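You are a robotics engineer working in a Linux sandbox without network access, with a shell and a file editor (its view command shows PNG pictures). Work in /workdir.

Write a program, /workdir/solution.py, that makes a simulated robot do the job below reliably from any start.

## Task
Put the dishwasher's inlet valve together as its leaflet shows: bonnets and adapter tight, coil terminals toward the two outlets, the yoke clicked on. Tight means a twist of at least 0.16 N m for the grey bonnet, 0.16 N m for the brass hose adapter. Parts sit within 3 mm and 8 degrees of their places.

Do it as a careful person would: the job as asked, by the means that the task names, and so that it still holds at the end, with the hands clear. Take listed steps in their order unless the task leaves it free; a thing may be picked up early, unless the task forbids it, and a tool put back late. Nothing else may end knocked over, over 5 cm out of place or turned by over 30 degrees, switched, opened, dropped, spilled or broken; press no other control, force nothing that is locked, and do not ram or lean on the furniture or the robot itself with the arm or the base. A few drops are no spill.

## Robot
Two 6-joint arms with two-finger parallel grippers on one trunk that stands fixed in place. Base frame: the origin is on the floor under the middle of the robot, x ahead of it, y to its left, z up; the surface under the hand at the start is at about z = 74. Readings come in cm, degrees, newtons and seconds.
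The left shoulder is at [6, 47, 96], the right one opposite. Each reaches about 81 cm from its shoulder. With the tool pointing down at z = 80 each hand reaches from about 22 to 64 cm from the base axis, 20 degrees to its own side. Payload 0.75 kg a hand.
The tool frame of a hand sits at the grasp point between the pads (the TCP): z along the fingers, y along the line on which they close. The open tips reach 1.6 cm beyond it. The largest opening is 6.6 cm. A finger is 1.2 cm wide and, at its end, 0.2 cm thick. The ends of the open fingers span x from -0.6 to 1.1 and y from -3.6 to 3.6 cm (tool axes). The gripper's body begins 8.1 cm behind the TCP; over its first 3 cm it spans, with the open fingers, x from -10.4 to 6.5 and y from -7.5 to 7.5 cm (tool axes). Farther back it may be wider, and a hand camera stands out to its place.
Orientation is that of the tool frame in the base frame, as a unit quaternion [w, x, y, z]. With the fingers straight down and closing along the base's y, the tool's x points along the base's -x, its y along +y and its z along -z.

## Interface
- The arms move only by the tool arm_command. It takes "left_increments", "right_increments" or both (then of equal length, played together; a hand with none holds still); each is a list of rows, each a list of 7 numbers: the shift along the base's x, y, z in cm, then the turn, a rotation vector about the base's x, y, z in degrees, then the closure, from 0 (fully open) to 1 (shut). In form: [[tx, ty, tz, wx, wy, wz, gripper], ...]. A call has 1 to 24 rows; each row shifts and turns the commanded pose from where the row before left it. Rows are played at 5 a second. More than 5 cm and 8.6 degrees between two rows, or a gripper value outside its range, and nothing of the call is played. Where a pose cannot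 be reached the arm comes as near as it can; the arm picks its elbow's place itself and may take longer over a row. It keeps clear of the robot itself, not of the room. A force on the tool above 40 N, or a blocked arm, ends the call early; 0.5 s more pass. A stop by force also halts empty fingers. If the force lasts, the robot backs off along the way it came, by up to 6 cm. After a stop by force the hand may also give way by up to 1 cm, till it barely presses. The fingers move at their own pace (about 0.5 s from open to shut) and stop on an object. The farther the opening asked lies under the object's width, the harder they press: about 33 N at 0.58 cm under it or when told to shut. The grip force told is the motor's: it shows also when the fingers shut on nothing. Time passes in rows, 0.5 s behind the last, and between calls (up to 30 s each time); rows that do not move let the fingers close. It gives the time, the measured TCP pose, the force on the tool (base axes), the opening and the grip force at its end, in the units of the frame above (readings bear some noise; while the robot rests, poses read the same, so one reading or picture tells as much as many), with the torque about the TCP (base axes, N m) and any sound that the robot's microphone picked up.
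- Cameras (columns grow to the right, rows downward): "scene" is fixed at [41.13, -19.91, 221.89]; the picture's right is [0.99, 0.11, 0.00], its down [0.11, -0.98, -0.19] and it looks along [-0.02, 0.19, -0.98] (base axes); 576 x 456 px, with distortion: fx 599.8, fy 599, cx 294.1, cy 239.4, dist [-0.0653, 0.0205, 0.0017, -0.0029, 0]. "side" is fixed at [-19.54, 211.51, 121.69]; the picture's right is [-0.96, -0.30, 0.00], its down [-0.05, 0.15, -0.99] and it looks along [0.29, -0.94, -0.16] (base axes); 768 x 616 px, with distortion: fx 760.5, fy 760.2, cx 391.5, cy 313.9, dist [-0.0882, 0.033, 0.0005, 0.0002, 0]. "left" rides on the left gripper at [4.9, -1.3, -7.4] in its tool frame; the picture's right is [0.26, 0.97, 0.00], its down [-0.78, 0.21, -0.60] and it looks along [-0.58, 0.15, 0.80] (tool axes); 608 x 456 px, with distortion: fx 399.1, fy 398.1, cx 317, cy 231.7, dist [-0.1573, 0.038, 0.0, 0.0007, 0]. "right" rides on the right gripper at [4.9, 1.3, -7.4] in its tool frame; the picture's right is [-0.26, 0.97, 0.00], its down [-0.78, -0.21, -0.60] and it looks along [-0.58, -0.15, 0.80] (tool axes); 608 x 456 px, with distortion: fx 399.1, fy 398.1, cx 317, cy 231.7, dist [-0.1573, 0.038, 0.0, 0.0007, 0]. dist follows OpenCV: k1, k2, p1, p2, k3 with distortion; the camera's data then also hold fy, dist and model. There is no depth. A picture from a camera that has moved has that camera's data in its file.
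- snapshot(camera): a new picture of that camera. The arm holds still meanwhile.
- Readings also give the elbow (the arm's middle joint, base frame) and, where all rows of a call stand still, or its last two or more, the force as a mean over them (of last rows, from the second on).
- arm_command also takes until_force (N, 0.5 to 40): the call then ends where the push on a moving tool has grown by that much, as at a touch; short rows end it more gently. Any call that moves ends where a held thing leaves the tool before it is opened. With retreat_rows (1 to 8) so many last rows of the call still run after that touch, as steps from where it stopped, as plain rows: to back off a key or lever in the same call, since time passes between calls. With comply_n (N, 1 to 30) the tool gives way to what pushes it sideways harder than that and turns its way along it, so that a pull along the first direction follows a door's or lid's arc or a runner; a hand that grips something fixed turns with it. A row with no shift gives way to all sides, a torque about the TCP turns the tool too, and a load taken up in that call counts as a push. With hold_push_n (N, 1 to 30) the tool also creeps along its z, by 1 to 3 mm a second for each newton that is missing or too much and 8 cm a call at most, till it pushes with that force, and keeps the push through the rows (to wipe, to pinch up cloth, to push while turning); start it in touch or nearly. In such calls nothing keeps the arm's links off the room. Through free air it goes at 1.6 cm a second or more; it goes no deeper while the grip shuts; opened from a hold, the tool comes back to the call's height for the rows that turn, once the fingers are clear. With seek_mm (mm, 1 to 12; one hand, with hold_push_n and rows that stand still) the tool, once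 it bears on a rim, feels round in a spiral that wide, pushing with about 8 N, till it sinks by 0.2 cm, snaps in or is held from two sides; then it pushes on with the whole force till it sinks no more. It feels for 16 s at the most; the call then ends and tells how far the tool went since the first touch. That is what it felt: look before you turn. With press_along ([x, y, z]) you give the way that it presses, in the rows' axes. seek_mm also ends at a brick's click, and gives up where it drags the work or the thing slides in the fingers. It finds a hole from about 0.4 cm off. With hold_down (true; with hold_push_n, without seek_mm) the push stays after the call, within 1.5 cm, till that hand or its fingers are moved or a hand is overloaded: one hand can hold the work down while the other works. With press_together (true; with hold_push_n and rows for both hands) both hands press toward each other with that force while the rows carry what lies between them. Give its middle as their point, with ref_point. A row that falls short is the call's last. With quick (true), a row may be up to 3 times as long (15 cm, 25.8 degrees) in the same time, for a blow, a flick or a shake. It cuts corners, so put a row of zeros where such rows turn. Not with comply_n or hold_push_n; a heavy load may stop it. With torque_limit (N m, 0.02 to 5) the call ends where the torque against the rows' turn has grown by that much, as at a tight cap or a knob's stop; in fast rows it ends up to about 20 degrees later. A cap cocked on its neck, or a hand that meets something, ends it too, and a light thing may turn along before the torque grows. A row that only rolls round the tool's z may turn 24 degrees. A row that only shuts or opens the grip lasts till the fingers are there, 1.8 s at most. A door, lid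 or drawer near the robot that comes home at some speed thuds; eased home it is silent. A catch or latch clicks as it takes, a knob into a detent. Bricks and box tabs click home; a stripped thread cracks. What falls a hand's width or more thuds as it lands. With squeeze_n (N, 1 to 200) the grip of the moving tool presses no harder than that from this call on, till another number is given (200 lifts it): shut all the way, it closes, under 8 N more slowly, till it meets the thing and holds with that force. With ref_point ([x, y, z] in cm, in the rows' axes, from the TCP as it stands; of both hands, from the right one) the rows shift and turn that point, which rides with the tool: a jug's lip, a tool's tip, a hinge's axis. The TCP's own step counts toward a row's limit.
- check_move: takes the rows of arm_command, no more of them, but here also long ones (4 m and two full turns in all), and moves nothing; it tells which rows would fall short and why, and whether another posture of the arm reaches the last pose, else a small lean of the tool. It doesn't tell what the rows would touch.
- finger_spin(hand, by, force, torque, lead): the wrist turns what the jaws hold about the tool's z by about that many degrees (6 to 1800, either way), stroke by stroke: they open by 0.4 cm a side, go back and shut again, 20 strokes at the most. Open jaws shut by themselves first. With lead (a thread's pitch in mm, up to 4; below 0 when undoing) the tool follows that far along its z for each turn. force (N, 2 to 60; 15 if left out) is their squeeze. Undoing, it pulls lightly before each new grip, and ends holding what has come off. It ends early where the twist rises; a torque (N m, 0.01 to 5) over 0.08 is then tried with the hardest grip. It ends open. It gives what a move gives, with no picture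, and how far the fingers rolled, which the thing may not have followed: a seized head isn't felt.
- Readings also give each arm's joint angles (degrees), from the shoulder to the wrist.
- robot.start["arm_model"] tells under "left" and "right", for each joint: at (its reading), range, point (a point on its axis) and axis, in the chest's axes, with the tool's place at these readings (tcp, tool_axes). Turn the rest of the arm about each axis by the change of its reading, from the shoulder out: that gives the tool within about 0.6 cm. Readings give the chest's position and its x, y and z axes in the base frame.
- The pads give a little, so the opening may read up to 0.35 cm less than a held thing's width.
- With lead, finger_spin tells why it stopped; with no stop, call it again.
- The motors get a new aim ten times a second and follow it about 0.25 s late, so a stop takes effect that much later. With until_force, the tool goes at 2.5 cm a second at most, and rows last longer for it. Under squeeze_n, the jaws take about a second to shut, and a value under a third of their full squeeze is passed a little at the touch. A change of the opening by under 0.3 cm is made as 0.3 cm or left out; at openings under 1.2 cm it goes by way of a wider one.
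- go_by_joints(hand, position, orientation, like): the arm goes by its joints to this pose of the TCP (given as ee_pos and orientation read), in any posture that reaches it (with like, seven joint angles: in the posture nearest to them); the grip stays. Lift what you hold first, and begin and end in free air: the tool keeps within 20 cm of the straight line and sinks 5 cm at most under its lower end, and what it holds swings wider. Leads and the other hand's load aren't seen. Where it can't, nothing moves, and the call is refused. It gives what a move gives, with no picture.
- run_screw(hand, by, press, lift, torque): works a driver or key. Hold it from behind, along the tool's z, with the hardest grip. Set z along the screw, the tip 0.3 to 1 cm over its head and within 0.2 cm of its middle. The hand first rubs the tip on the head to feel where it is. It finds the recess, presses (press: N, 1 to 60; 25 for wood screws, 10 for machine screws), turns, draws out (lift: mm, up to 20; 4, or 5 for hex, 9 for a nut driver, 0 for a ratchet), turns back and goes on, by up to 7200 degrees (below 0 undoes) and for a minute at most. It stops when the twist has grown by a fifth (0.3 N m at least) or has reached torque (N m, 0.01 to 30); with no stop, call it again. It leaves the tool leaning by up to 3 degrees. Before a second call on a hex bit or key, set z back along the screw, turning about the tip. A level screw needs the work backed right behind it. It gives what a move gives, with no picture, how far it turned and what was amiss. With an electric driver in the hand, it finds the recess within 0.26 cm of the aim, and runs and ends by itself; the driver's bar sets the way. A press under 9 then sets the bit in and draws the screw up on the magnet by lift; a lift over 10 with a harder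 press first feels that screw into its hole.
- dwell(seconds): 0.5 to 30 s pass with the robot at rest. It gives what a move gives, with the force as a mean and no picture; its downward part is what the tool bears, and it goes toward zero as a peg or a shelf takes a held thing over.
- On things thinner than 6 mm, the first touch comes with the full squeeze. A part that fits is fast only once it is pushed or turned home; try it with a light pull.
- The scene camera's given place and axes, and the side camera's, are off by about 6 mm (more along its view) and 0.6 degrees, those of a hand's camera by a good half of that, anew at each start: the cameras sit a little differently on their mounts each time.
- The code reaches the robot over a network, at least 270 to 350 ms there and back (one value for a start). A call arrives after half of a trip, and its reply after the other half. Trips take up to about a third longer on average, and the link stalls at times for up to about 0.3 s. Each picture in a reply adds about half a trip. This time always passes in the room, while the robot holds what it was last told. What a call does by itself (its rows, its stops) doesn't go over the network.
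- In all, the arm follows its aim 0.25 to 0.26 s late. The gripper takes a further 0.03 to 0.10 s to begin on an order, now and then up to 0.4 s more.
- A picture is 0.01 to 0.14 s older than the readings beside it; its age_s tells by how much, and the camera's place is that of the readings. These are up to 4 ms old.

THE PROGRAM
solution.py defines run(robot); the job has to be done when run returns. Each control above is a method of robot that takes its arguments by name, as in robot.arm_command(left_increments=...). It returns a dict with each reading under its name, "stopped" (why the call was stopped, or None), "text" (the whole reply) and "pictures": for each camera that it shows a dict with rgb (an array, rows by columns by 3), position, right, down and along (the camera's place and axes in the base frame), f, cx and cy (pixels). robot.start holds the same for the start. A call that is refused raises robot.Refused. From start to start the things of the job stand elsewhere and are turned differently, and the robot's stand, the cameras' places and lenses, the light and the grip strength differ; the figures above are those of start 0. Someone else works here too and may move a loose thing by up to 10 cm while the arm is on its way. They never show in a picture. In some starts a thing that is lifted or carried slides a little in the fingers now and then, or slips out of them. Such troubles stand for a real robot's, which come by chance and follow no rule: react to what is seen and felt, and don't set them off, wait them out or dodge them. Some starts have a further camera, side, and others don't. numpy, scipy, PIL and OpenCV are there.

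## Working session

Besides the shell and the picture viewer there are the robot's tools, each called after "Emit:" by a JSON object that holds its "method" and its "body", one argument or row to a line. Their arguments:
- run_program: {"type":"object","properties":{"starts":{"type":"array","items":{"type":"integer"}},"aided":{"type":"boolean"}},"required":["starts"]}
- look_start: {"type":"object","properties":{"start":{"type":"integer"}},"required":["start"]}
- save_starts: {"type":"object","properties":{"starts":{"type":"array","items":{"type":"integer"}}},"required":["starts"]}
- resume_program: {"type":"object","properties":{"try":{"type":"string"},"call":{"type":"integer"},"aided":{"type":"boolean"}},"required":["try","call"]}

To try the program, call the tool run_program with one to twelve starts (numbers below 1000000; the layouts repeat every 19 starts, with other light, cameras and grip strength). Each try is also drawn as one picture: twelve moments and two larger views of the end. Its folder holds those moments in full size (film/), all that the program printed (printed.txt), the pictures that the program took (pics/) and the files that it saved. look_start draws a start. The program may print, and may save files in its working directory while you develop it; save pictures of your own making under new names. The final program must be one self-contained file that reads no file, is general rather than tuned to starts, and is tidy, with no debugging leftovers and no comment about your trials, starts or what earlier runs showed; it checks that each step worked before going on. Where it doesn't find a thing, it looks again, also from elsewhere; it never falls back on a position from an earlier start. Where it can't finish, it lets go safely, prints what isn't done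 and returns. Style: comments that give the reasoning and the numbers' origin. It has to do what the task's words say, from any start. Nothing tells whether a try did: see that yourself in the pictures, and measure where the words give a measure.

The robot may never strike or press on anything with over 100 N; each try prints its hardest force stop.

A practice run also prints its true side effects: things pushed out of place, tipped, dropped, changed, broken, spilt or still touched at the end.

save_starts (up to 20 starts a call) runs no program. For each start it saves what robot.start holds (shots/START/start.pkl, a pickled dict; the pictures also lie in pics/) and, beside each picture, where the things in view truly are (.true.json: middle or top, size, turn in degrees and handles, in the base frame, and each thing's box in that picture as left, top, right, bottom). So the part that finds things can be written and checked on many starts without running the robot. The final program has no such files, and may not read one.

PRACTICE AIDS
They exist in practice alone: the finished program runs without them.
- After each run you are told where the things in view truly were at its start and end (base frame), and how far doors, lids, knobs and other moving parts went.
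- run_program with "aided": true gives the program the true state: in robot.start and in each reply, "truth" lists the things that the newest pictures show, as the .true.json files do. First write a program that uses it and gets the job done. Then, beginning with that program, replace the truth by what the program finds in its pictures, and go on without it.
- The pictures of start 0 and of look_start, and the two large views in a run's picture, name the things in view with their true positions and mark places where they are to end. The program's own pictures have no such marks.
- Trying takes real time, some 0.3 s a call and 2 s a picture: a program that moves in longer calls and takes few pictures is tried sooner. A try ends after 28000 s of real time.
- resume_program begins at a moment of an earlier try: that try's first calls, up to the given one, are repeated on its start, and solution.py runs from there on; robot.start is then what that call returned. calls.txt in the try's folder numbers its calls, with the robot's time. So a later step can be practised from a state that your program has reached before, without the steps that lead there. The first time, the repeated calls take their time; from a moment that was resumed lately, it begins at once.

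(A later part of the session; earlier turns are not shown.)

```bash
cd /workdir; cat lab.py exp2.py; cat build.sh tools.py shapes_dev.py mont.py pl.py; tail -60 runs/022_start0/log.txt
```

```text
"""dev harness: recording robot wrapper, truth-based things"""
import pickle,sys,time
from work import *
import work
from tools import draw
np.set_printoptions(precision=2,suppress=True,linewidth=170)
from shapes_dev import place_of
class Rec:
    def __init__(s,robot): s.r=robot; s.start=robot.start; s.log=[]; s.truth=robot.start.get('truth'); s.Refused=robot.Refused; s.n=0
    def __getattr__(s,name):
        if name.startswith('_'): raise AttributeError(name)
        def f(**k):
            r=getattr(s.r,name)(**k); s.log.append((name,k,r)); s.n+=1
            if r.get('truth'): s.truth=r['truth']
            extra=[l for l in r['text'].split('\n') if l and not l.startswith(('left','right','chest','t:','stopped'))]
            if name!='snapshot' and (r.get('stopped') or extra): log(f'   <{s.n}>',r.get('stopped') or '',*extra)
            return r
        return f
    def save(s): pickle.dump((s.start,s.log),open('log.pkl','wb'))
    def __getstate__(s): return dict(n=s.n,log=[],truth=s.truth)
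    def __setstate__(s,d): s.__dict__.update(d)
def log(*a): print(*a,file=open('log.txt','a'))
def aimed(arm,target,dist,tilt,az,roll=0):
    """tool pose: tool axis through target, TCP dist before it; tilt outward along az"""
    R=rot([0,0,az])@rot([0,-tilt,0])@DOWN[:3,:3]@rot([0,0,roll])
    return pose(np.array(target)-R[:,2]*dist,R)
KINDS={'inlet valve body':BODY,'green flow restrictor':RESTRICTOR,'yellow strainer':STRAINER,'brass hose adapter':ADAPTER,'red diaphragm':DIAPHRAGM,'steel plunger':PLUNGER,'grey bonnet':BONNET,'blue coil':BLUE_COIL,'orange coil':ORANGE_COIL,'black yoke':YOKE,'plunger block':BLOCK}
def kind_named(n): return next(k for k in vars(work).values() if isinstance(k,Kind) and k.name==n)
Kind.__reduce__=lambda k:(kind_named,(k.name,))
def front0(p): return ((np.array([61.9,12.1,74])-p)@toward(-8)+.5*(p[:,2]-74))*.89
def truth(R,t):
    L=[x for x in R.truth or [] if KINDS.get(x['name']) is t.kind]
    return min(L,key=lambda x:norm(x['centre']-t.middle)) if L else None
def rel(b,t):
    R=b.arms['left'].robot; x=truth(R,t); y=truth(R,b.things[0])
    return x and y and f"{apply(inv(place_of(y)),x['centre'])} t{x['tilt']} y{(x['yaw']-y['yaw'])%360:.0f} body{y['centre'][:2]} {y['yaw']}"
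def trace():
    """wrap methods with logging"""
    def wrapm(cls,name,after):
        f=getattr(cls,name)
        def g(s,*a,**k):
            r=f(s,*a,**k); after(s,r,*a,**k); return r
        setattr(cls,name,g)
    def m(s,r,arm,pic,t,slack): s.lastm=getattr(s,'lastm',[])+[f's{r[2]:.2f}v{r[3]:.2f}']
    wrapm(Bench,'measure',m)
    f=Bench.check
    def check(s,arm,pic,t):
        p0=t.middle; s.lastm=[]; r=f(s,arm,pic,t); x=truth(arm.robot,t)
        e=(apply(t.pose,inv(place_of(x))[:3,:3]@(x['centre']-place_of(x)[:3,3]))-x['centre'])*10 if x else ''
        log(f'  [{arm.robot.n}] {t.kind.name}',r,*s.lastm,'d',((t.middle-p0)*10).round(1),'err',np.round(e,1) if x else ''); return r
    Bench.check=check
    wrapm(Arm,'aim',lambda s,r,T,tol:log(f'  [{s.robot.n}] aimed',((s.pose-T)[:3,3]*10).round(1)))
    wrapm(Job,'descend',lambda s,r,arm,goal,gate,*a:log(f'  [{arm.robot.n}] down {gate:.1f}',((arm.pose-goal())[:3,3]*10).round(1),'F',arm.force))
    wrapm(Job,'take',lambda s,r,arm,t,G,w,q:log(f' [{arm.robot.n}] took {t.kind.name} {arm.name} tilt {angle_between(arm.pose[:3,2],-Z):.0f} pitch {angle_between(G[:3,2],-Z):.0f} w {arm.width} q',arm.joints.round()))
    wrapm(Job,'set_down',lambda s,r,arm:log(f' [{arm.robot.n}] set down',arm.pose[:3,3]))
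def aided_bench(robot,arms=('right','left')):
    R=Rec(robot); b=Bench(R); b.frontier=front0
    for t in R.truth:
        if t['name'] in KINDS: b.things.append(Thing(b.belief,KINDS[t['name']],place_of(t),.08))
    body=b.things[0]; cov0=b.belief.cov.copy(); M=[]
    for a in b.arms.values(): a.go_by_joints(parking(a))
    for h in arms:
        arm=b.arms[h]; b.use(arm); c=body.pose[:3,3]+Z*2; hd=heading(c-arm.shoulder)
        for i,(d,tl,az,roll) in enumerate([(17,25,0,0),(15,15,50,60),(12,20,-50,-90),(10,10,0,90),(9,35,0,-150),(8,0,0,-30),(8,25,60,150)]):
            for extra in (0,10,20,30):
                T=aimed(arm,c,d,tl+extra,hd+az*(1-extra/40),roll)
                if b.route(arm,T): b.travel(arm,T); break
            else: continue
            pic=arm.snapshot()
            if not any(m[0] is arm for m in M):
                pl,inf,su,v=match(pic,finger_shape(6.6),inv(arm.camera.local),b.belief.spread(arm.tool,arm.camera)); M.append((arm,arm.joints,arm.tool,pl,inf)); b.belief.update(arm.tool,arm.camera,pl,inf)
            pl,inf,su,v=b.measure(arm,pic,body,np.zeros(6))
            if su>.5: M.append((arm,arm.joints,body,pl,inf)); b.belief.update(body,arm.camera,pl,inf)
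    now={a:a.joints for a in b.arms.values()}
    for it in range(3):
        b.belief.cov=cov0.copy()
        for arm,q,t,pl,inf in M: arm.tool.joints=q; b.belief.update(t,arm.camera,pl,inf)
    for a,q in now.items(): a.tool.joints=q
    return b
def dump(j,name):
    pickle.dump(j,open(f'{name}.pkl','wb')); print('checkpoint',name,'call',j.worker.robot.n)
def resume(robot,path):
    j=pickle.load(open(path,'rb')); R=j.worker.robot; R.r=robot; R.start=robot.start; R.Refused=robot.Refused
    for t in j.bench.things: t.shape=t.kind.shape
    for a,b in zip(j.steps,leaflet_steps()): a.__dict__.update({k:v for k,v in vars(b).items() if k!='part'})
    return j
import sys; sys.path.insert(0,'/workdir')
from lab import *
def bring(j,seat):
    b=j.bench; P=j.planner
    for k in range(5):
        parts=[t for t in b.present if t.kind is seat.kind and t.parent is None]; t0=time.time()
        c=P.direct(parts,seat); d=np.isfinite(c[0])
        if not d: c=P.relay(parts)
        log('==',seat.kind.name,'direct' if d else 'relay','%.0f %.1fs'%(c[0],time.time()-t0))
        _,arm,t,G,w=c; j.take(arm,t,G,w,t.kind.squeeze); arm.lift(2); b.look(arm,t)
        cost,spin=P.fit_option(arm,seat,t,inv(t.local),w)
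        if spin is None: j.set_down(arm); continue
        short=j.fit(arm,seat,spin); b.look(arm,j.body,t); print(seat.kind.name,'short %.2f'%short,rel(b,t)); return arm,t,w
def finish(j,seat,arm,t,w):
    j.let_go(arm,w+1); t.reset(j.body,shift(*seat.at,seat.home),t.slack()); seat.part=t; j.bench.look(arm,j.body,t); print('   ',rel(j.bench,t),t.local[:3,3])
def run(robot):
    trace(); b=aided_bench(robot); j=Job(b)
    try:
        for seat in j.steps[:7]:
            if seat.kind is not ADAPTER: finish(j,seat,*bring(j,seat))
        dump(j,'c1')
        arm,t,w=bring(j,j.steps[7]); dump(j,'c2')
    finally: j.worker.robot.save()
cd /workdir; cat src/*.py > work.py
import pickle,sys
from work import *
np.set_printoptions(precision=2,suppress=True,linewidth=170)
from mont import mont
def tool_of(s,h):
    q=s[h+'_orientation']; return pose(s[h+'_ee_pos'],Rotation.from_quat([*q[1:],q[0]]).as_matrix())
def snaps(run):
    st,log=pickle.load(open(f'/workdir/runs/{run}/log.pkl','rb')); out=[]
    for n,k,r,s in log:
        if n=='snapshot': out.append((k['camera'],r['pictures'][k['camera']],s,r.get('truth')))
    return st,out
def true_pose(t):
    return pose([*t['centre'][:2],74],rot([0,0,t['yaw']]))
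def draw(pic,items,scale=2,blind=None,im=None):
    if im is None: im=cv2.resize(pic.rgb[:,:,::-1],None,fx=scale,fy=scale,interpolation=cv2.INTER_CUBIC)
    for i,(sh,pl) in enumerate(items):
        k,P,uv,n,w=pic.outline(sh,pl,[x for j,x in enumerate(items) if j!=i],blind)
        for u in uv: cv2.circle(im,tuple(np.round(((u+0.5)*scale-0.5)*16).astype(int)),16,[(255,0,255),(0,255,0),(0,255,255),(255,255,0)][i%4],-1,cv2.LINE_AA,4)
    return im
def dark(pic):
    m=(pic.planes[...,0]<50).astype(np.uint8); m=cv2.morphologyEx(m,cv2.MORPH_OPEN,np.ones((15,15)))
    n,l=cv2.connectedComponents(m); ids=set(l[-1])|set(l[130:,0])|set(l[200:,-1]); ids.discard(0)
    return cv2.dilate(np.isin(l,list(ids)).astype(np.uint8),np.ones((9,9)))>0
def fit(pic,sh,pl,reaches=(16,12,8,6,4,3,2,2),blind=None,sig=(1,1,1,5,5,5),others=()):
    for r in reaches:
        k,P,uv,n,w=pic.outline(sh,pl,others,blind)
        if len(k)<6: return pl,0,0
        e,q=pic.nearest_edges(uv,n,r); J=pic.slopes(pl,P,n); x=np.zeros(6)
        for it in range(4):
            W=w*q*robust(e-J@x,r*(1.5,1,.7,.6)[it])
            x=np.linalg.solve(J.T@(J*W[:,None])+np.diag(1/np.array(sig)**2)*r*r/4,J.T@(W*e))
        pl=pl@step(x)
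    return pl,(w*q*robust(e-J@x,1.5)).sum()/w.sum(),len(k)
def fitdims(make,par,free,views,iters=8,reach=3,sig=(1,1,1,5,5,5),verbose=True):
    """views: list of [pic,place,blind]"""
    for it in range(iters):
        sh=make(**par); shs=[]
        for f in free:
            for dlt in (0.002,-0.002):
                s2=make(**{**par,f:par[f]+dlt})
                if len(s2.creases)==len(sh.creases) and len(s2.walls)==len(sh.walls): break
            shs.append((s2,dlt))
        H=np.eye(len(free))*10; g=np.zeros(len(free)); sc=[]
        for v in views:
            pic,pl,blind=v[:3]
            pl,s,_=fit(pic,sh,pl,(reach,2),blind,sig); v[1]=pl; sc.append(s)
            k,P,uv,n,w=pic.outline(sh,pl,(),blind)
            if len(k)<10: continue
            e,q=pic.nearest_edges(uv,n,reach); W=w*q*robust(e,reach*(1.2 if it<iters/2 else 0.7)); J=pic.slopes(pl,P,n); eye=inv(pl)[:3,3]
            K=np.stack([np.sum((pic.project(apply(pl,s2.edges(eye)[0][k]))-uv)*n,1)/dlt for s2,dlt in shs],1)
            A=J.T@(J*W[:,None])+np.diag(1/np.array(sig)**2);B=J.T@(K*W[:,None])
            H+=K.T@(K*W[:,None])-B.T@np.linalg.solve(A,B); g+=K.T@(W*e)-B.T@np.linalg.solve(A,J.T@(W*e))
        x=np.linalg.solve(H,g)*1.3
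        for f,d in zip(free,x): par[f]+=d
    sd=np.sqrt(np.diag(inv(H)))
    if verbose: print(' '.join(f'{f}={par[f]:.3f}({s:.3f})' for f,s in zip(free,sd)),'score',np.mean(sc).round(2))
    return par
def coarse(pic,sh,pl,blind,reach=30):
    k,P,uv,n,w=pic.outline(sh,pl,(),blind)
    if len(k)<6: return pl
    m=pic.best_shifts(uv,n,w,reach); v,u=np.unravel_index(m.argmax(),m.shape)
    c=uv.mean(0); a,b=pic.rays([c,c+(u-reach,v-reach)])
    return pose(rotation=swing(a,b))@pl
from work import *
def diaphragm(fr=1.19,f0=.05,fz=.27,cr=.94,cb=.67,h=1.56,H=1.6,cz=.3):
    s=Shape(.15); s.lathe([(fr,f0,1),(fr,fz,1)]); s.lathe([(cr,cz,1),(cr,h,1)],cb); s.tube(0,cr,cz,.6); s.ring(cb,H); return s.done()
def restrictor(r=.95,z0=.05,z1=1.22,r2=.87,h=1.3,dr=.24):
    s=Shape(.15); s.lathe([(r,z0,1),(r,z1,1)]); s.ring(dr,h); return s.done()
def strainer(r=.95,z0=.02,h=2.,b=.74,H=2.):
    s=Shape(.15); s.lathe([(r,z0,1),(r,h,1)]); s.ring(b,H); return s.done()
def plunger(r=.6,z0=.03,h=3.0,r2=.45,h2=3.2,sr=.34,H=3.95):
    s=Shape(.15); s.lathe([(r,z0,.5),(r,h,.3),(r2,h2,.3)]); s.ring(sr,H,weight=2); s.wall(sr,h2,sr,H); return s.done()
def adapter(r=1.71,z0=.03,h=2.15,r2=1.55,h2=2.5,nr=.71,H=3.78,dr=.55,b=1.4,D=3.8):
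    s=Shape(.2); s.lathe([(r,z0,1),(r,h,.5)],b); s.lathe([(r2,h,0),(r2,h2,1)]); s.lathe([(nr,2.9,0),(nr,H,.5)]); s.tube(0,.6,2.5,2.9); s.ring(dr,D); s.ring(b,0); return s.done()
def bonnet(r=2.13,z0=.03,h=1.97,b=1.73,tr=.95,H=5.92,tb=.72,fz=1.3):
    s=Shape(.2); s.lathe([(r,z0,1),(r,h,1)],b); s.tube(tb,r,1.3,h); s.ring(b,0); s.lathe([(tr,2.,.3),(tr,H,1)]); s.ring(tb,fz); return s.done()
def coil(a=1.82,a2=1.82,h=3.0,b=1.03,c=.15,tx=1.1,ty=2.33,tz0=1.3,tz1=2.6,bx=.55,by=3.3,bz0=1.69,bz1=2.29,py=1.1,pz0=.1,pz1=2.9,px=1.82):
    s=Shape(.2); s.box((-a,-a2,0),(a,a2,h),corner=c); s.ring(b,h); s.ring(b,0)
    s.box((-tx,-ty,tz0),(tx,-a2+.1,tz1),.5,c)
    for k in (-1,1):
        for z in (bz0,bz1): s.line((k*bx,-ty,z),(k*bx,-by,z))
        s.line((k*bx,-by,bz0),(k*bx,-by,bz1))
        for y in (-py,py): s.line((k*px,y,pz0),(k*px,y,pz1))
    return s.done()
def yoke(l=4.7,w=1.5,t=.8,hx=3.0,hr=1.03,bx=1.1,by=.9,h=2.0,c=.1,c2=.15):
    s=Shape(.2); s.box((-l,-w,0),(l,w,t),corner=c); s.box((-bx,-by,t),(bx,by,h),.5,c2,foot=False)
    for k in (-1,1): s.ring(hr,t,shift(k*hx)); s.ring(hr,0,shift(k*hx))
    return s.done()
def block(l=4,w=1.8,h=1.6,hx=2.2,hr=.68):
    s=Shape(.3); s.box((-l,-w,0),(l,w,h),corner=.1)
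    for k in (-1,1): s.ring(hr,h,shift(k*hx))
    return s.done()
def body(px=6.2,y0=-2.6,y1=7.4,pt=.3,hx=5.2,hy0=-1.4,hy1=6.0,hr=.267,sx=3.,iy=5.4,sr=1.6,sb=1.28,sz=3.4,sf=2.83,dr=.38,br=1.79,bz=2.2,ir=1.25,ib=1.01,iz=5.,jr=1.44,jz=2.5,oz=1.24,orr=.59,oy=-4.71,cw=1.06,cz=1.87,dw=.975,dz=1.86,st=1.724,it=1.33,oe=.49):
    import fitbody
    return fitbody.make(px,y0,y1,pt,hx,hy0,hy1,hr,sx,0,iy,sr,sb,sz,sf,dr,br,bz,ir,ib,iz,jr,jz,oz,orr,oy,cw,cz,dw,dz,st,it,oe)
MAKE=dict(diaphragm=diaphragm,restrictor=restrictor,strainer=strainer,plunger=plunger,adapter=adapter,bonnet=bonnet,coil=coil,yoke=yoke,block=block,body=body)
def kind_of(t): return next((k for k in ('block','diaphragm','restrictor','strainer','plunger','adapter','bonnet','coil','yoke','body') if k in t['name']),None)
def place_of(t):
    k=kind_of(t); R=rot([0,0,t['yaw']])
    if k=='bonnet' and t['tilt']>20: R=R@rot([0,t['tilt'],0])
    c={'body':(0,1.35,2.5),'coil':(0,-.75,1.5)}.get(k,(0,0,t['size'][2]/2))
    return pose(t['centre'],R)@pose(np.negative(c))
import sys,cv2,numpy as np
def mont(files,out,cols=3,scale=1,rot=False):
    ims=[]
    for f in files:
        im=cv2.imread(f) if isinstance(f,str) else f
        if rot: im=im[::-1,::-1].copy()
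        if scale!=1: im=cv2.resize(im,None,fx=scale,fy=scale,interpolation=cv2.INTER_CUBIC if scale>1 else cv2.INTER_AREA)
        if isinstance(f,str): cv2.putText(im,f.split('/')[-1][:-4],(3,14),0,0.5,(0,255,255),1)
        ims.append(im)
    H=max(i.shape[0] for i in ims);W=max(i.shape[1] for i in ims)
    ims=[np.pad(i,((0,H-i.shape[0]),(0,W-i.shape[1]),(0,0))) for i in ims]
    while len(ims)%cols: ims.append(ims[0]*0)
    cv2.imwrite(out,np.vstack([np.hstack(ims[i:i+cols]) for i in range(0,len(ims),cols)]))
if __name__=='__main__':
    a=sys.argv
    mont(a[5:],a[1],int(a[2]),float(a[3]),int(a[4]))
import numpy as np,cv2
from mont import mont
def plot(series,out,W=400,H=220,cols=4):
    ims=[]
    for name,L in series:
        im=np.full((H,W,3),255,np.uint8); A=np.concatenate([np.ravel(l) for l in L]); lo,hi=A.min(),A.max()+1e-9
        if lo<0<hi: y=int(H-10-(0-lo)/(hi-lo)*(H-30)); cv2.line(im,(0,y),(W,y),(220,220,220))
        for l,c in zip(L,[(0,0,0),(0,0,255),(0,160,0),(255,0,0),(0,160,200),(200,0,200),(120,120,120)]):
            P=np.c_[np.linspace(5,W-5,len(l)),H-10-(np.array(l)-lo)/(hi-lo)*(H-30)].astype(np.int32); cv2.polylines(im,[P],False,c,1,cv2.LINE_AA)
        cv2.putText(im,f'{name} {lo:.2f}..{hi:.2f}',(5,14),0,.5,(0,0,0)); cv2.rectangle(im,(0,0),(W-1,H-1),(0,0,0)); ims.append(im)
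    mont(ims,out,cols)
  [206] diaphragm True s0.88v1.00 d [-0.1  0.1  0. ] err [-0.9 -0.4  0. ]
  [207] down 2.0 [-0.9  0.1  0.6] F [ 1.2 -1.6  3.3]
 [208] took diaphragm left tilt 0 pitch 0 w 1.83 q [-60.  27. 115.   2.  37.   1.]
  [210] diaphragm True s0.84v0.91 d [ 0.2 -0.3 -0.1] err [-0.3 -0.  -0.4]
  [212] valve body True s0.75v0.66 d [-0.  0. -0.] err [-0.9  0.7 -0.3]
  [212] diaphragm True s0.81v0.91 d [ 0.  -0.  -0.1] err [-0.5  0.  -1. ]
  [216] aimed [ 0.4 -0.   0.6]
  [217] valve body True s0.72v0.59 d [-0.  0. -0.] err [-0.9  0.7 -0.3]
  [217] diaphragm True s0.77v0.91 d [ 0.  -0.  -0.1] err [-0.5  0.5 -0.5]
  [218] down 0.9 [-0.2  0.5 -1.1] F [-1.   1.3  3.6]
  [219] valve body True s0.73v0.56 d [ 0.  0. -0.] err [ 0.1 -0.3 -0.3]
  [219] diaphragm True s0.74v0.79 d [ 0. -0. -0.] err [ 0.1  0.  -0.4]
  [222] valve body True s0.77v0.66 d [-2.4 -3.8 -0.1] err [-0.3 -0.1 -0.4]
  [222] diaphragm True s0.88v0.91 d [-0.2  0.7  0.1] err [-0.3  0.3 -0.3]
== plunger direct 13 0.0s
  [225] plunger True s0.72v1.00 d [-0.5  0.5 -0. ] err [-0.5  0.5 -0. ]
  [229] aimed [0.  0.3 0. ]
  [230] plunger True s0.68v1.00 d [ 0.1 -0.2  0. ] err [-0.4  0.3  0. ]
  [231] down 2.8 [1.1 1.  0.1] F [0.4 0.6 2.6]
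 [232] took plunger left tilt 0 pitch 0 w 1.1 q [-34.  14. 138.   1.  28.   1.]
  [234] plunger True s0.51v0.88 s0.32v0.91 d [ 0.1 -0.   0.2] err [0.3 0.9 0.4]
  [236] valve body True s0.74v0.58 d [ 0.  -0.1 -0. ] err [-0.3 -0.  -0.4]
  [236] plunger True s0.62v0.88 d [-0. -0.  0.] err [ 0.1 -0.2  0.6]
  [242] aimed [ 0.3 -0.4  0.1]
  [243] valve body True s0.72v0.55 d [0. 0. 0.] err [-0.2  0.  -0.4]
  [243] plunger True s0.64v0.88 d [-0.1  0.1  0.1] err [-0.6  0.5  0.8]
  [244] down 1.1 [-0.1 -0.3  0.2] F [ 0.9 -1.1  6. ]
  [245] valve body True s0.74v0.51 d [ 0.   0.2 -0. ] err [-0.2  0.2 -0.4]
  [245] plunger True s0.61v0.85 s0.62v0.88 d [-0.   0.   0.1] err [-0.6  0.8  0.1]
  [248] valve body True s0.75v0.68 d [-0.  -0.1 -0. ] err [-0.2  0.1 -0.4]
  [248] plunger True s0.72v0.96 d [-0.3 -0.2 -0.3] err [-0.6  0.6 -0.7]
== plunger direct 21 0.0s
  [251] plunger True s0.52v1.00 s0.52v1.01 d [-0.2 -0.4  0. ] err [-0.2 -0.4  0. ]
  [253] aimed [ 0.3 -0.2 -0.4]
  [254] plunger True s0.45v1.01 s0.50v0.99 d [-0.9  0.6 -0. ] err [-1.1  0.2 -0. ]
  [255] down 2.8 [ 1.2 -0.8 -0.4] F [ 1.2 -0.1  2.3]
 [256] took plunger left tilt 0 pitch 0 w 1.09 q [-66.  60.  48.   1.  73.  -6.]
  [258] plunger True s0.57v0.90 s0.53v0.89 d [ 0.3 -0.6 -0.1] err [-0.7 -0.2 -0.6]
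  [260] valve body True s0.73v0.75 d [-0.1  0.   0. ] err [-0.3  0.2 -0.4]
  [260] plunger True s0.54v0.90 s0.52v0.90 d [-0.   0.   0.1] err [ 0.5  0.  -0.5]
  [264] aimed [ 0.1 -0.3  0.4]
  [265] valve body True s0.71v0.60 d [-0. -0.  0.] err [-0.3  0.2 -0.4]
  [265] plunger True s0.62v0.89 d [-0.2  0.1  0.3] err [-0.5  0.7 -0.8]
  [266] down 1.1 [-0.1 -0.3 -0.4] F [ 1.4 -0.8  1.9]
  [267] valve body True s0.69v0.58 d [-0.2 -0.1  0. ] err [-0.4  0.  -0.4]
  [267] plunger True s0.57v0.85 s0.58v0.93 d [ 0. -0. -0.] err [-0.4  0.5 -0.3]
  [270] valve body True s0.77v0.75 d [ 0.  0. -0.] err [-0.4  0.1 -0.4]
  [270] plunger True s0.78v0.97 d [ 0.1 -0.1  0.2] err [-0.2  0.7 -0.3]
== bonnet relay 177 1.2s
  [274] bonnet True s0.63v0.98 d [0.3 0.5 0. ] err [0.3 0.5 0. ]
  [277] aimed [ 0.2  0.1 -0.2]
  [278] bonnet True s0.67v1.00 d [ 0.9 -0.2  0.1] err [1.2 0.3 0.1]
  [279] down 2.4 [-0.5  0.4  0.3] F [-3.6  1.4  3.9]
 [280] took bonnet left tilt 47 pitch 60 w 1.74 q [ -17.   33.  128. -160.   28.   -6.]
  [282] bonnet True s0.62v0.98 d [ 1.1 -0.7 -0.6] err [ 1.1 -0.1 -0.3]
  [286] bonnet True s0.69v0.98 d [-0.3 -0.3 -0.3] err [-0.8  0.4 -0.7]
  [288] aimed [-0.6  0.5 -0.3]
  [289] bonnet True s0.68v0.99 d [-0.1 -0.1 -0.1] err [-0.2 -0.2 -0.9]
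  [290] down 0.8 [-0.5  0.2  0.2] F [ 1.2 -0.4  4.1]
  [293] bonnet False s0.22v1.16 s0.22v1.16 d [0. 0. 0.] err [-18.8 -12.7   0. ]
```

```bash
cd /workdir; ls runs/022_start0 runs/022_start0/pics | tail -30; cat runs/022_start0/printed.txt | tail -30; ls shots/0 shots/0/pics; cat layouts.py
```

```text
289_left.json
289_left.png
293_left.json
293_left.png
296_left.json
296_left.png
299_left.json
299_left.png
303_left.json
303_left.png
305_left.json
305_left.png
311_left.json
311_left.png
313_left.json
313_left.png
316_left.json
316_left.png
320_left.json
320_left.png
325_left.json
325_left.png
329_left.json
329_left.png
333_left.json
333_left.png
337_left.json
337_left.png
341_left.json
341_left.png
strainer short 0.25 [-0.13  5.35  5.4 ] t1 y45 body[40.6, 12.2] -89.0
    [-0.13  5.35  4.9 ] t0 y49 body[40.3, 12.3] -89.0 [-0.    5.39  3.95]
diaphragm short 0.05 [-3.03 -0.1   3.7 ] t1 y270 body[40.3, 12.3] -89.0
    [-3.03 -0.1   3.6 ] t0 y270 body[40.3, 12.3] -89.0 [-3.01 -0.02  2.82]
diaphragm short -0.11 [ 2.98 -0.    3.6 ] t1 y196 body[40.2, 12.4] -89.0
    [ 2.98 -0.    3.6 ] t0 y197 body[40.0, 12.0] -89.0 [ 2.95 -0.01  2.81]
plunger short 0.02 [-2.92  0.    5.6 ] t0 y165 body[40.0, 12.0] -89.0
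    [-2.92  0.    5.6 ] t0 y165 body[40.0, 12.0] -89.0 [-2.98 -0.01  3.57]
plunger short -0.04 [ 3.08 -0.    5.6 ] t1 y225 body[40.0, 12.0] -89.0
    [ 3.08 -0.    5.6 ] t0 y225 body[40.0, 12.0] -89.0 [3.01 0.01 3.62]
checkpoint c1 call 270
Traceback (most recent call last):
  File "solution.py", line 22, in run
    arm,t,w=bring(j,j.steps[7]); dump(j,'c2')
            ~~~~~^^^^^^^^^^^^^^
  File "solution.py", line 12, in bring
    if spin is None: j.set_down(arm); continue
                     ~~~~~~~~~~^^^^^
  File "/workdir/lab.py", line 42, in g
    r=f(s,*a,**k); after(s,r,*a,**k); return r
  File "/workdir/work.py", line 1405, in set_down
    self.bench.look(arm, part)
    ~~~~~~~~~~~~~~~^^^^^^^^^^^
  File "/workdir/work.py", line 1070, in look
    raise Trouble(f"the {thing.kind.name} isn't where it should be")
work.Trouble: the bonnet isn't where it should be
shots/0:
pics
start.pkl

shots/0/pics:
000_left.json
000_left.png
000_left.true.json
000_right.json
000_right.png
000_right.true.json
000_scene.json
000_scene.png
000_scene.true.json
000_side.json
000_side.png
000_side.true.json
import json,glob,numpy as np,cv2
def layout(i):
    T={}
    for f in glob.glob(f'/workdir/shots/{i}/pics/*.true.json'):
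        for t in json.load(open(f))['things']: T[(t['name'],tuple(t['centre']))]=t
    return list(T.values())
if __name__=='__main__':
    from mont import mont
    ims=[]; k=5
    for i in range(19):
        im=np.full((95*k,75*k,3),235,np.uint8); P=lambda x,y:(int((x-5)*k),int((50-y)*k))
        for s in (47,-47): cv2.circle(im,P(6,s),58*k,(180,180,180),1)
        for g in range(10,80,10): cv2.line(im,P(g,50),P(g,-45),(215,215,215))
        for g in range(-40,50,10): cv2.line(im,P(5,g),P(80,g),(215,215,215) if g else (150,150,150))
        for t in layout(i):
            n=t['name']; c=next((v for w,v in dict(red=(0,0,220),blue=(220,60,0),orange=(0,130,255),green=(0,160,0),yellow=(0,210,230),grey=(130,130,130),black=(0,0,0),brass=(0,130,170),steel=(255,0,255),block=(60,100,150),body=(170,200,200)).items() if w in n.split()),(200,150,200))
            sz=t.get('size',[2,2,2]); x,y=t['centre'][:2]
            if 'bonnet' in n: sz=[6,4.2]
            b=cv2.boxPoints((P(x,y),(sz[0]*k,sz[1]*k),-t.get('yaw',0))); cv2.fillPoly(im,[b.astype(int)],c)
            if c==(200,150,200): cv2.putText(im,n[:22],P(x-8,y),0,.35,(0,0,0))
            if 'body' in n: a=np.radians(t['yaw']); cv2.line(im,P(x,y),P(x+6*np.sin(a),y-6*np.cos(a)),(0,0,0),2)
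        cv2.putText(im,str(i),(5,20),0,.7,(0,0,0),2); ims.append(im)
    mont(ims,'v/a.png',5)
```

View /workdir/start0/pics/000_scene.png

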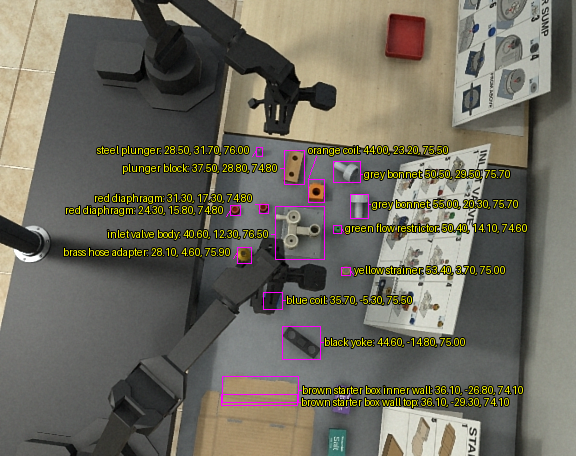

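```bash
cd /workdir; ls runs/022_start0; ls runs/022_start0/pics/*.png | tail -6; P=runs/022_start0/pics; python3 mont.py v/a.png 3 0.8 0 $(ls $P/*left.png | tail -6); python3 layouts.py; cp v/a.png v/layouts.png;  python3 mont.py v/a.png 3 0.8 0 $(ls $P/*left.png | tail -6)
```

```text
c1.pkl
calls.txt
film
film.png
log.pkl
log.txt
pics
printed.txt
solution.py
runs/022_start0/pics/320_left.png
runs/022_start0/pics/325_left.png
runs/022_start0/pics/329_left.png
runs/022_start0/pics/333_left.png
runs/022_start0/pics/337_left.png
runs/022_start0/pics/341_left.png
```

View /workdir/v/a.png

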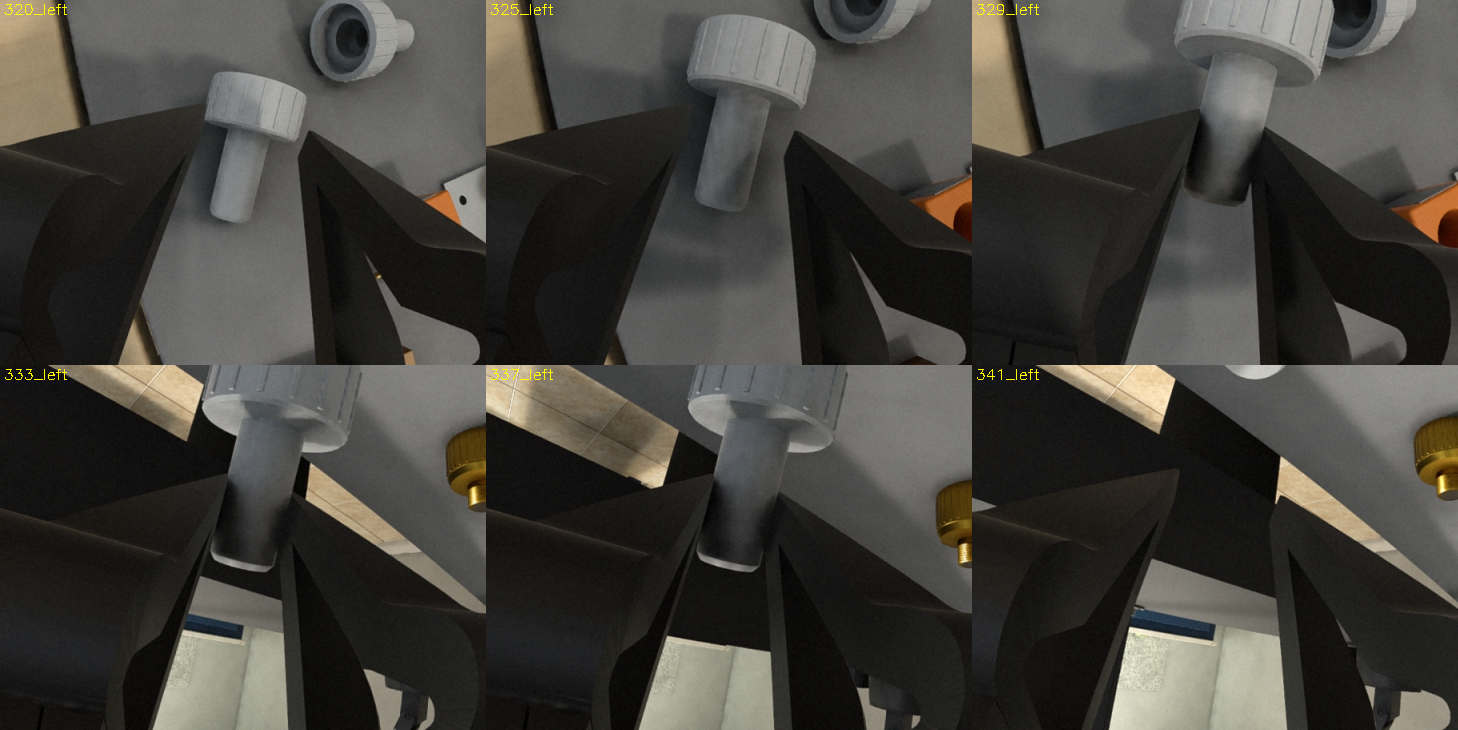

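View /workdir/v/layouts.png

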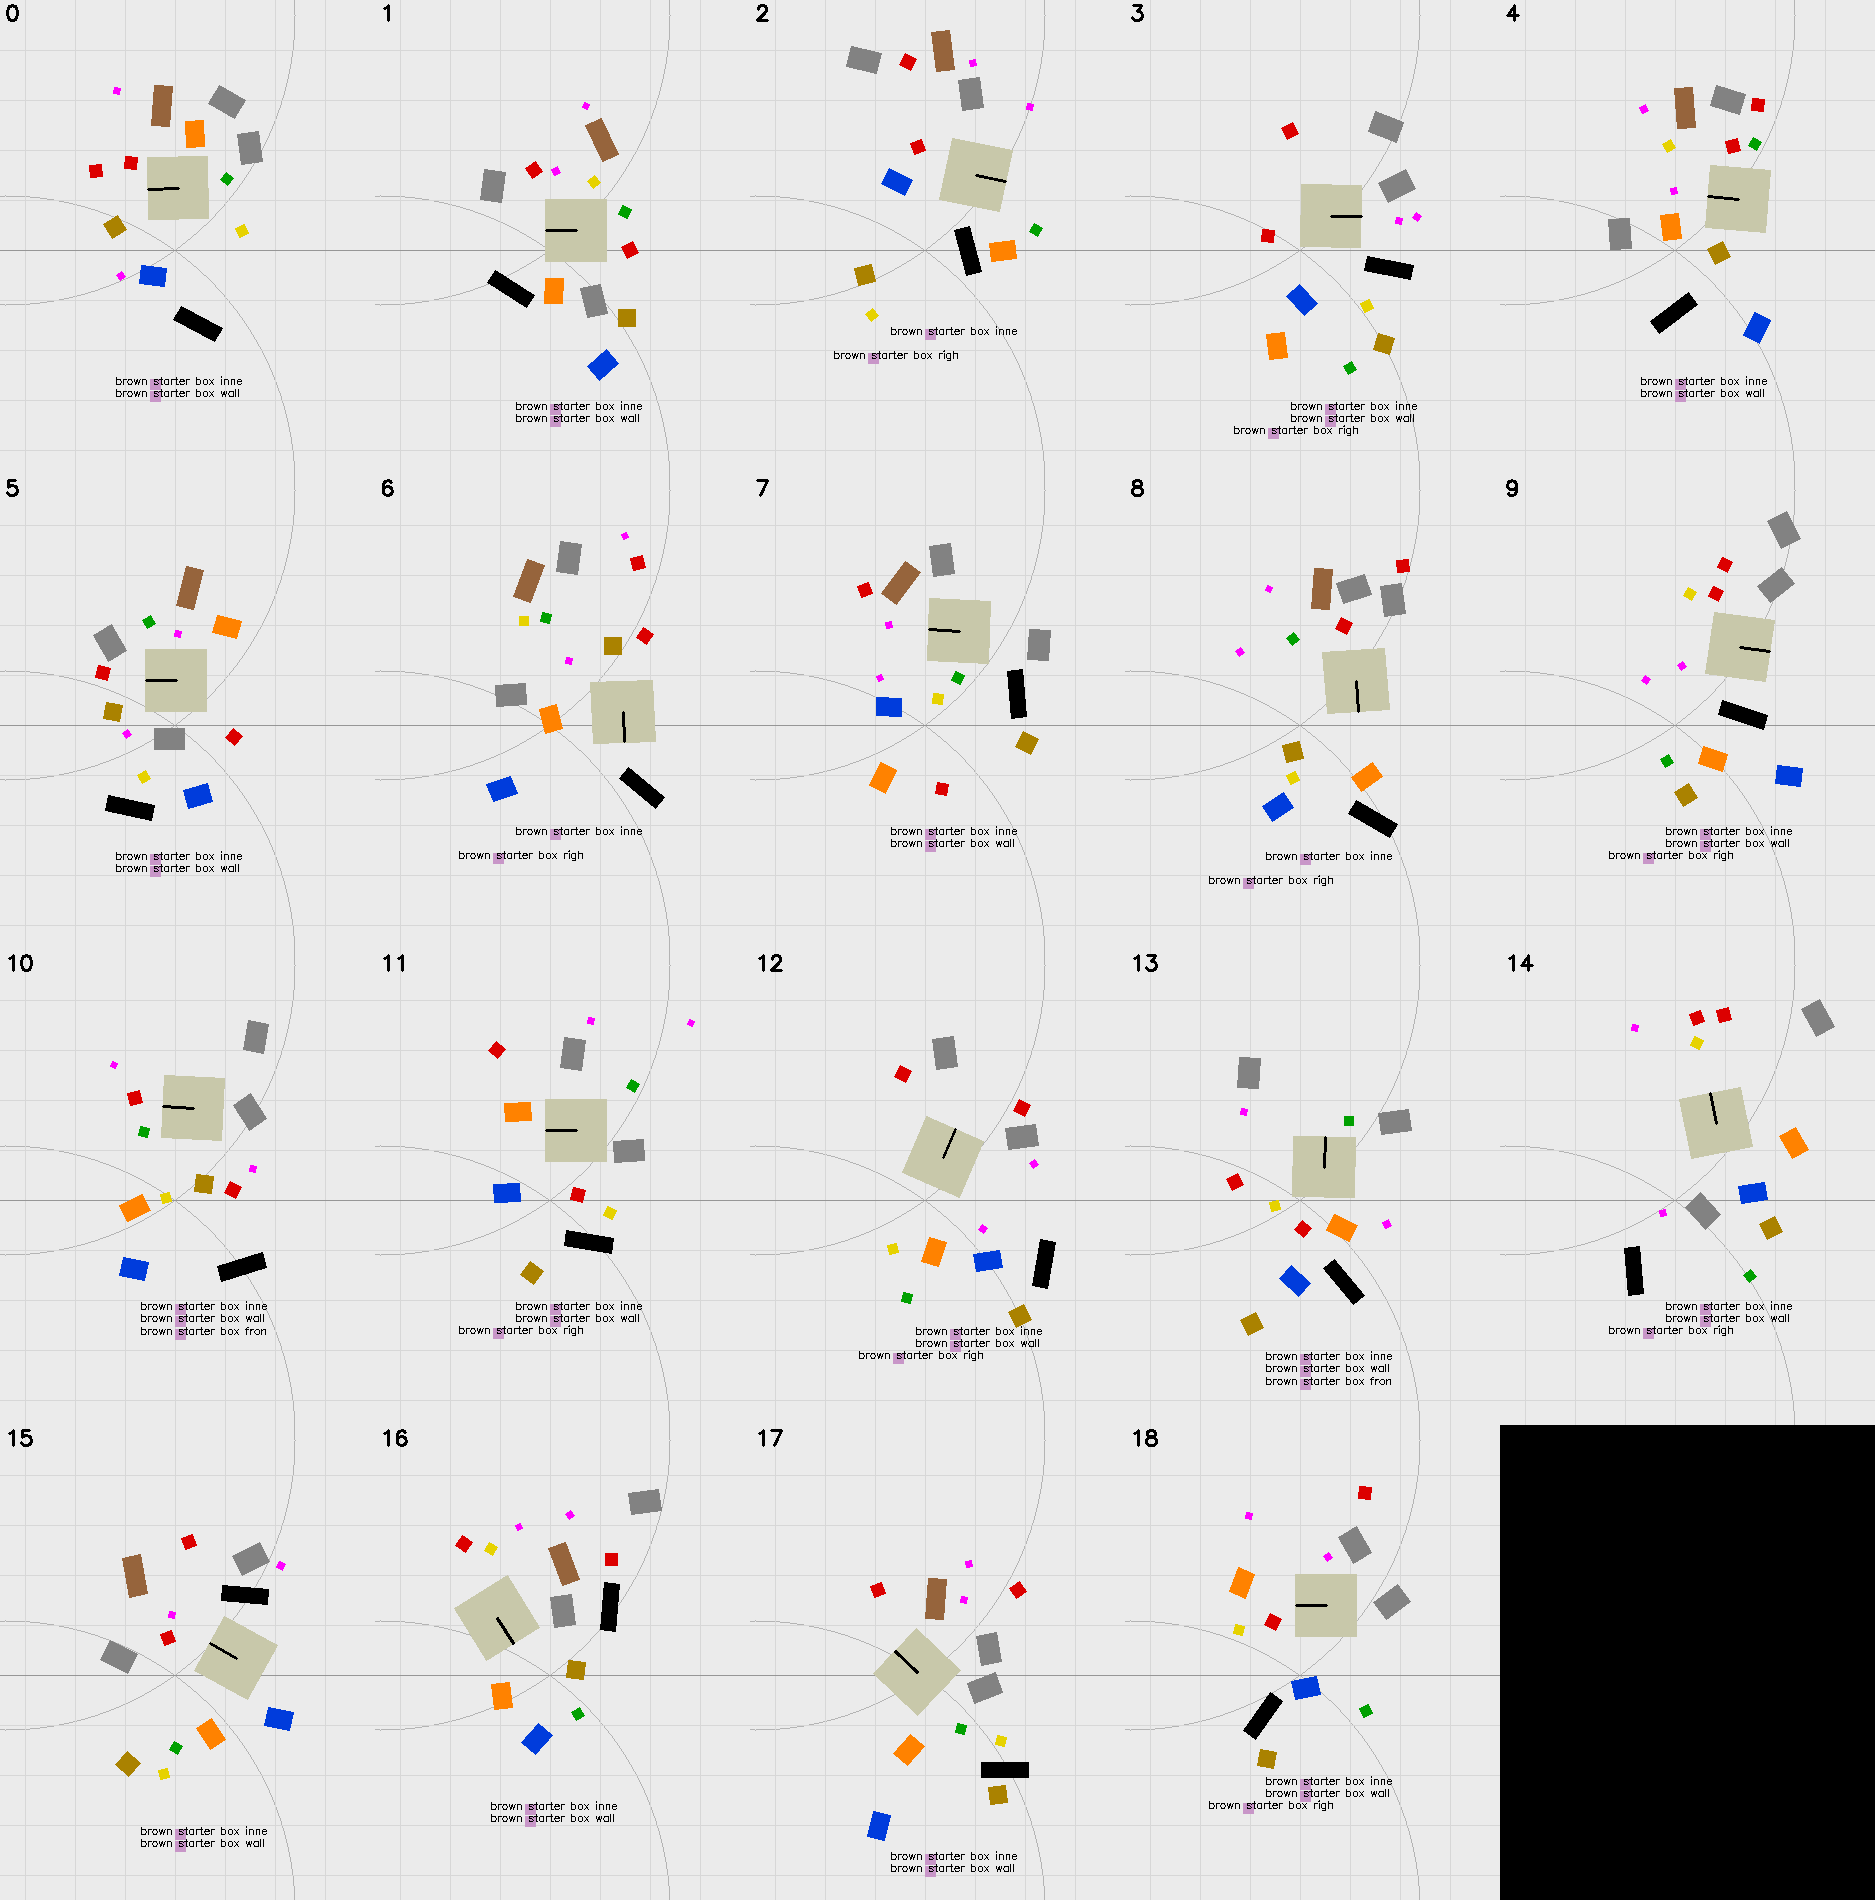

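```bash
cd /workdir; cat runs/019_start0/solution.py | head -60; tail -30 runs/019_start0/printed.txt | cut -c1-250; tail -25 runs/019_start0/log.txt | cut -c1-250
```

```text
import sys; sys.path.insert(0,'/workdir')
from exp import *
def run(robot):
    s=resume(robot,'/workdir/runs/016_start0/c2.pkl'); a=s.b.arms['left']; t=a.held; stops=0
    try:
        for k in range(5):
            regrip(s,a,t,INLET,.8,2.6,4.8)
            for i in range(4):
                print(roll(s,a,76,4,3,hold_push_n=12,torque_limit=.3),short(s,a,t))
                if a.reply['stopped']: stops+=1; break
            if stops: break
        s.dump('c3')
        for lim in (.3,.3,.5,.8): print(lim,roll(s,a,20,1,3,hold_push_n=15,torque_limit=lim),short(s,a,t))
    finally: s.R.save()
regrip 1 4.73 [-0.09  0.14 -0.11] 3.25
76 q-80 p[44.91 12.28 81.  ] Fz13.0 Tz0.12   z6.6 t0 y57 body[40.7, 12.2] -90.0
75 q-4 p[44.92 12.07 80.92] Fz12.8 Tz0.13   z6.6 t0 y340 body[40.7, 12.2] -90.0
75 q71 p[44.73 12.   80.82] Fz14.9 Tz0.12   z6.5 t0 y263 body[40.7, 12.2] -90.0
76 q147 p[44.67 12.14 80.71] Fz15.0 Tz0.14   z6.5 t0 y186 body[40.7, 12.1] -90.0
regrip 1 4.36 [-0.11  0.11 -0.14] 3.22
76 q-80 p[45.08 11.99 80.82] Fz13.0 Tz0.13   z6.5 t0 y115 body[40.9, 12.0] -91.0
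76 q-3 p[45.1  11.87 80.77] Fz15.6 Tz0.17   z6.4 t0 y39 body[40.9, 12.0] -91.0
76 q73 p[45.   11.83 80.68] Fz13.3 Tz0.11   z6.4 t0 y323 body[40.9, 12.0] -91.0
76 q149 p[44.97 11.9  80.6 ] Fz13.5 Tz0.1   z6.3 t0 y247 body[41.0, 12.0] -91.0
regrip 1 3.32 [ 0.02  0.   -0.  ] 3.22
76 q-78 p[45.33 11.72 80.81] Fz13.2 Tz0.12   z6.3 t0 y174 body[41.2, 11.8] -92.0
76 q-3 p[45.36 11.65 80.72] Fz14.0 Tz0.13   z6.3 t0 y98 body[41.2, 11.8] -92.0
76 q73 p[45.31 11.63 80.64] Fz15.1 Tz0.18   z6.2 t0 y23 body[41.2, 11.8] -92.0
76 q149 p[45.29 11.65 80.56] Fz11.9 Tz0.18   z6.2 t0 y306 body[41.2, 11.8] -92.0
regrip 1 3.03 [-0.03  0.04 -0.15] 3.26
76 q-80 p[45.73 11.37 80.45] Fz13.0 Tz0.13   z6.2 t0 y237 body[41.5, 11.5] -94.0
76 q-4 p[45.71 11.25 80.38] Fz13.3 Tz0.14   z6.1 t0 y162 body[41.5, 11.5] -94.0
75 q71 p[45.63 11.22 80.25] Fz12.1 Tz0.1   z6.1 t0 y86 body[41.6, 11.5] -94.0
75 q146 p[45.58 11.27 80.13] Fz13.8 Tz0.14   z6.0 t0 y11 body[41.6, 11.5] -94.0
regrip 4 2.80 [0.01 0.01 0.04] 3.22
76 q-79 p[45.92 11.18 80.56] Fz15.6 Tz0.1   z6.0 t0 y296 body[41.8, 11.4] -94.0
76 q-3 p[45.96 11.07 80.53] Fz14.8 Tz0.11   z6.0 t0 y221 body[41.8, 11.4] -94.0
75 q72 p[45.89 11.02 80.43] Fz12.4 Tz0.35   z5.9 t0 y146 body[41.8, 11.4] -94.0
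75 q147 p[46.11 10.88 80.31] Fz13.1 Tz0.48   z5.9 t0 y135 body[44.4, 14.5] -155.0
checkpoint c3 call 311
0.3 20 q168 p[46.4  10.78 80.17] Fz16.1 Tz0.47   z5.9 t0 y135 body[45.9, 14.8] -174.0
0.3 6 q174 p[46.42 10.86 80.13] Fz17.4 Tz0.49   z5.9 t0 y135 body[46.4, 14.9] 180.0
0.5 -0 q174 p[46.42 10.86 80.13] Fz16.2 Tz0.42   z5.9 t0 y135 body[46.4, 14.9] 180.0
0.8 0 q174 p[46.42 10.86 80.13] Fz15.6 Tz0.55   z5.9 t0 y135 body[46.5, 14.9] 180.0tail: cannot open 'runs/019_start0/log.txt' for reading: No such file or directory
```

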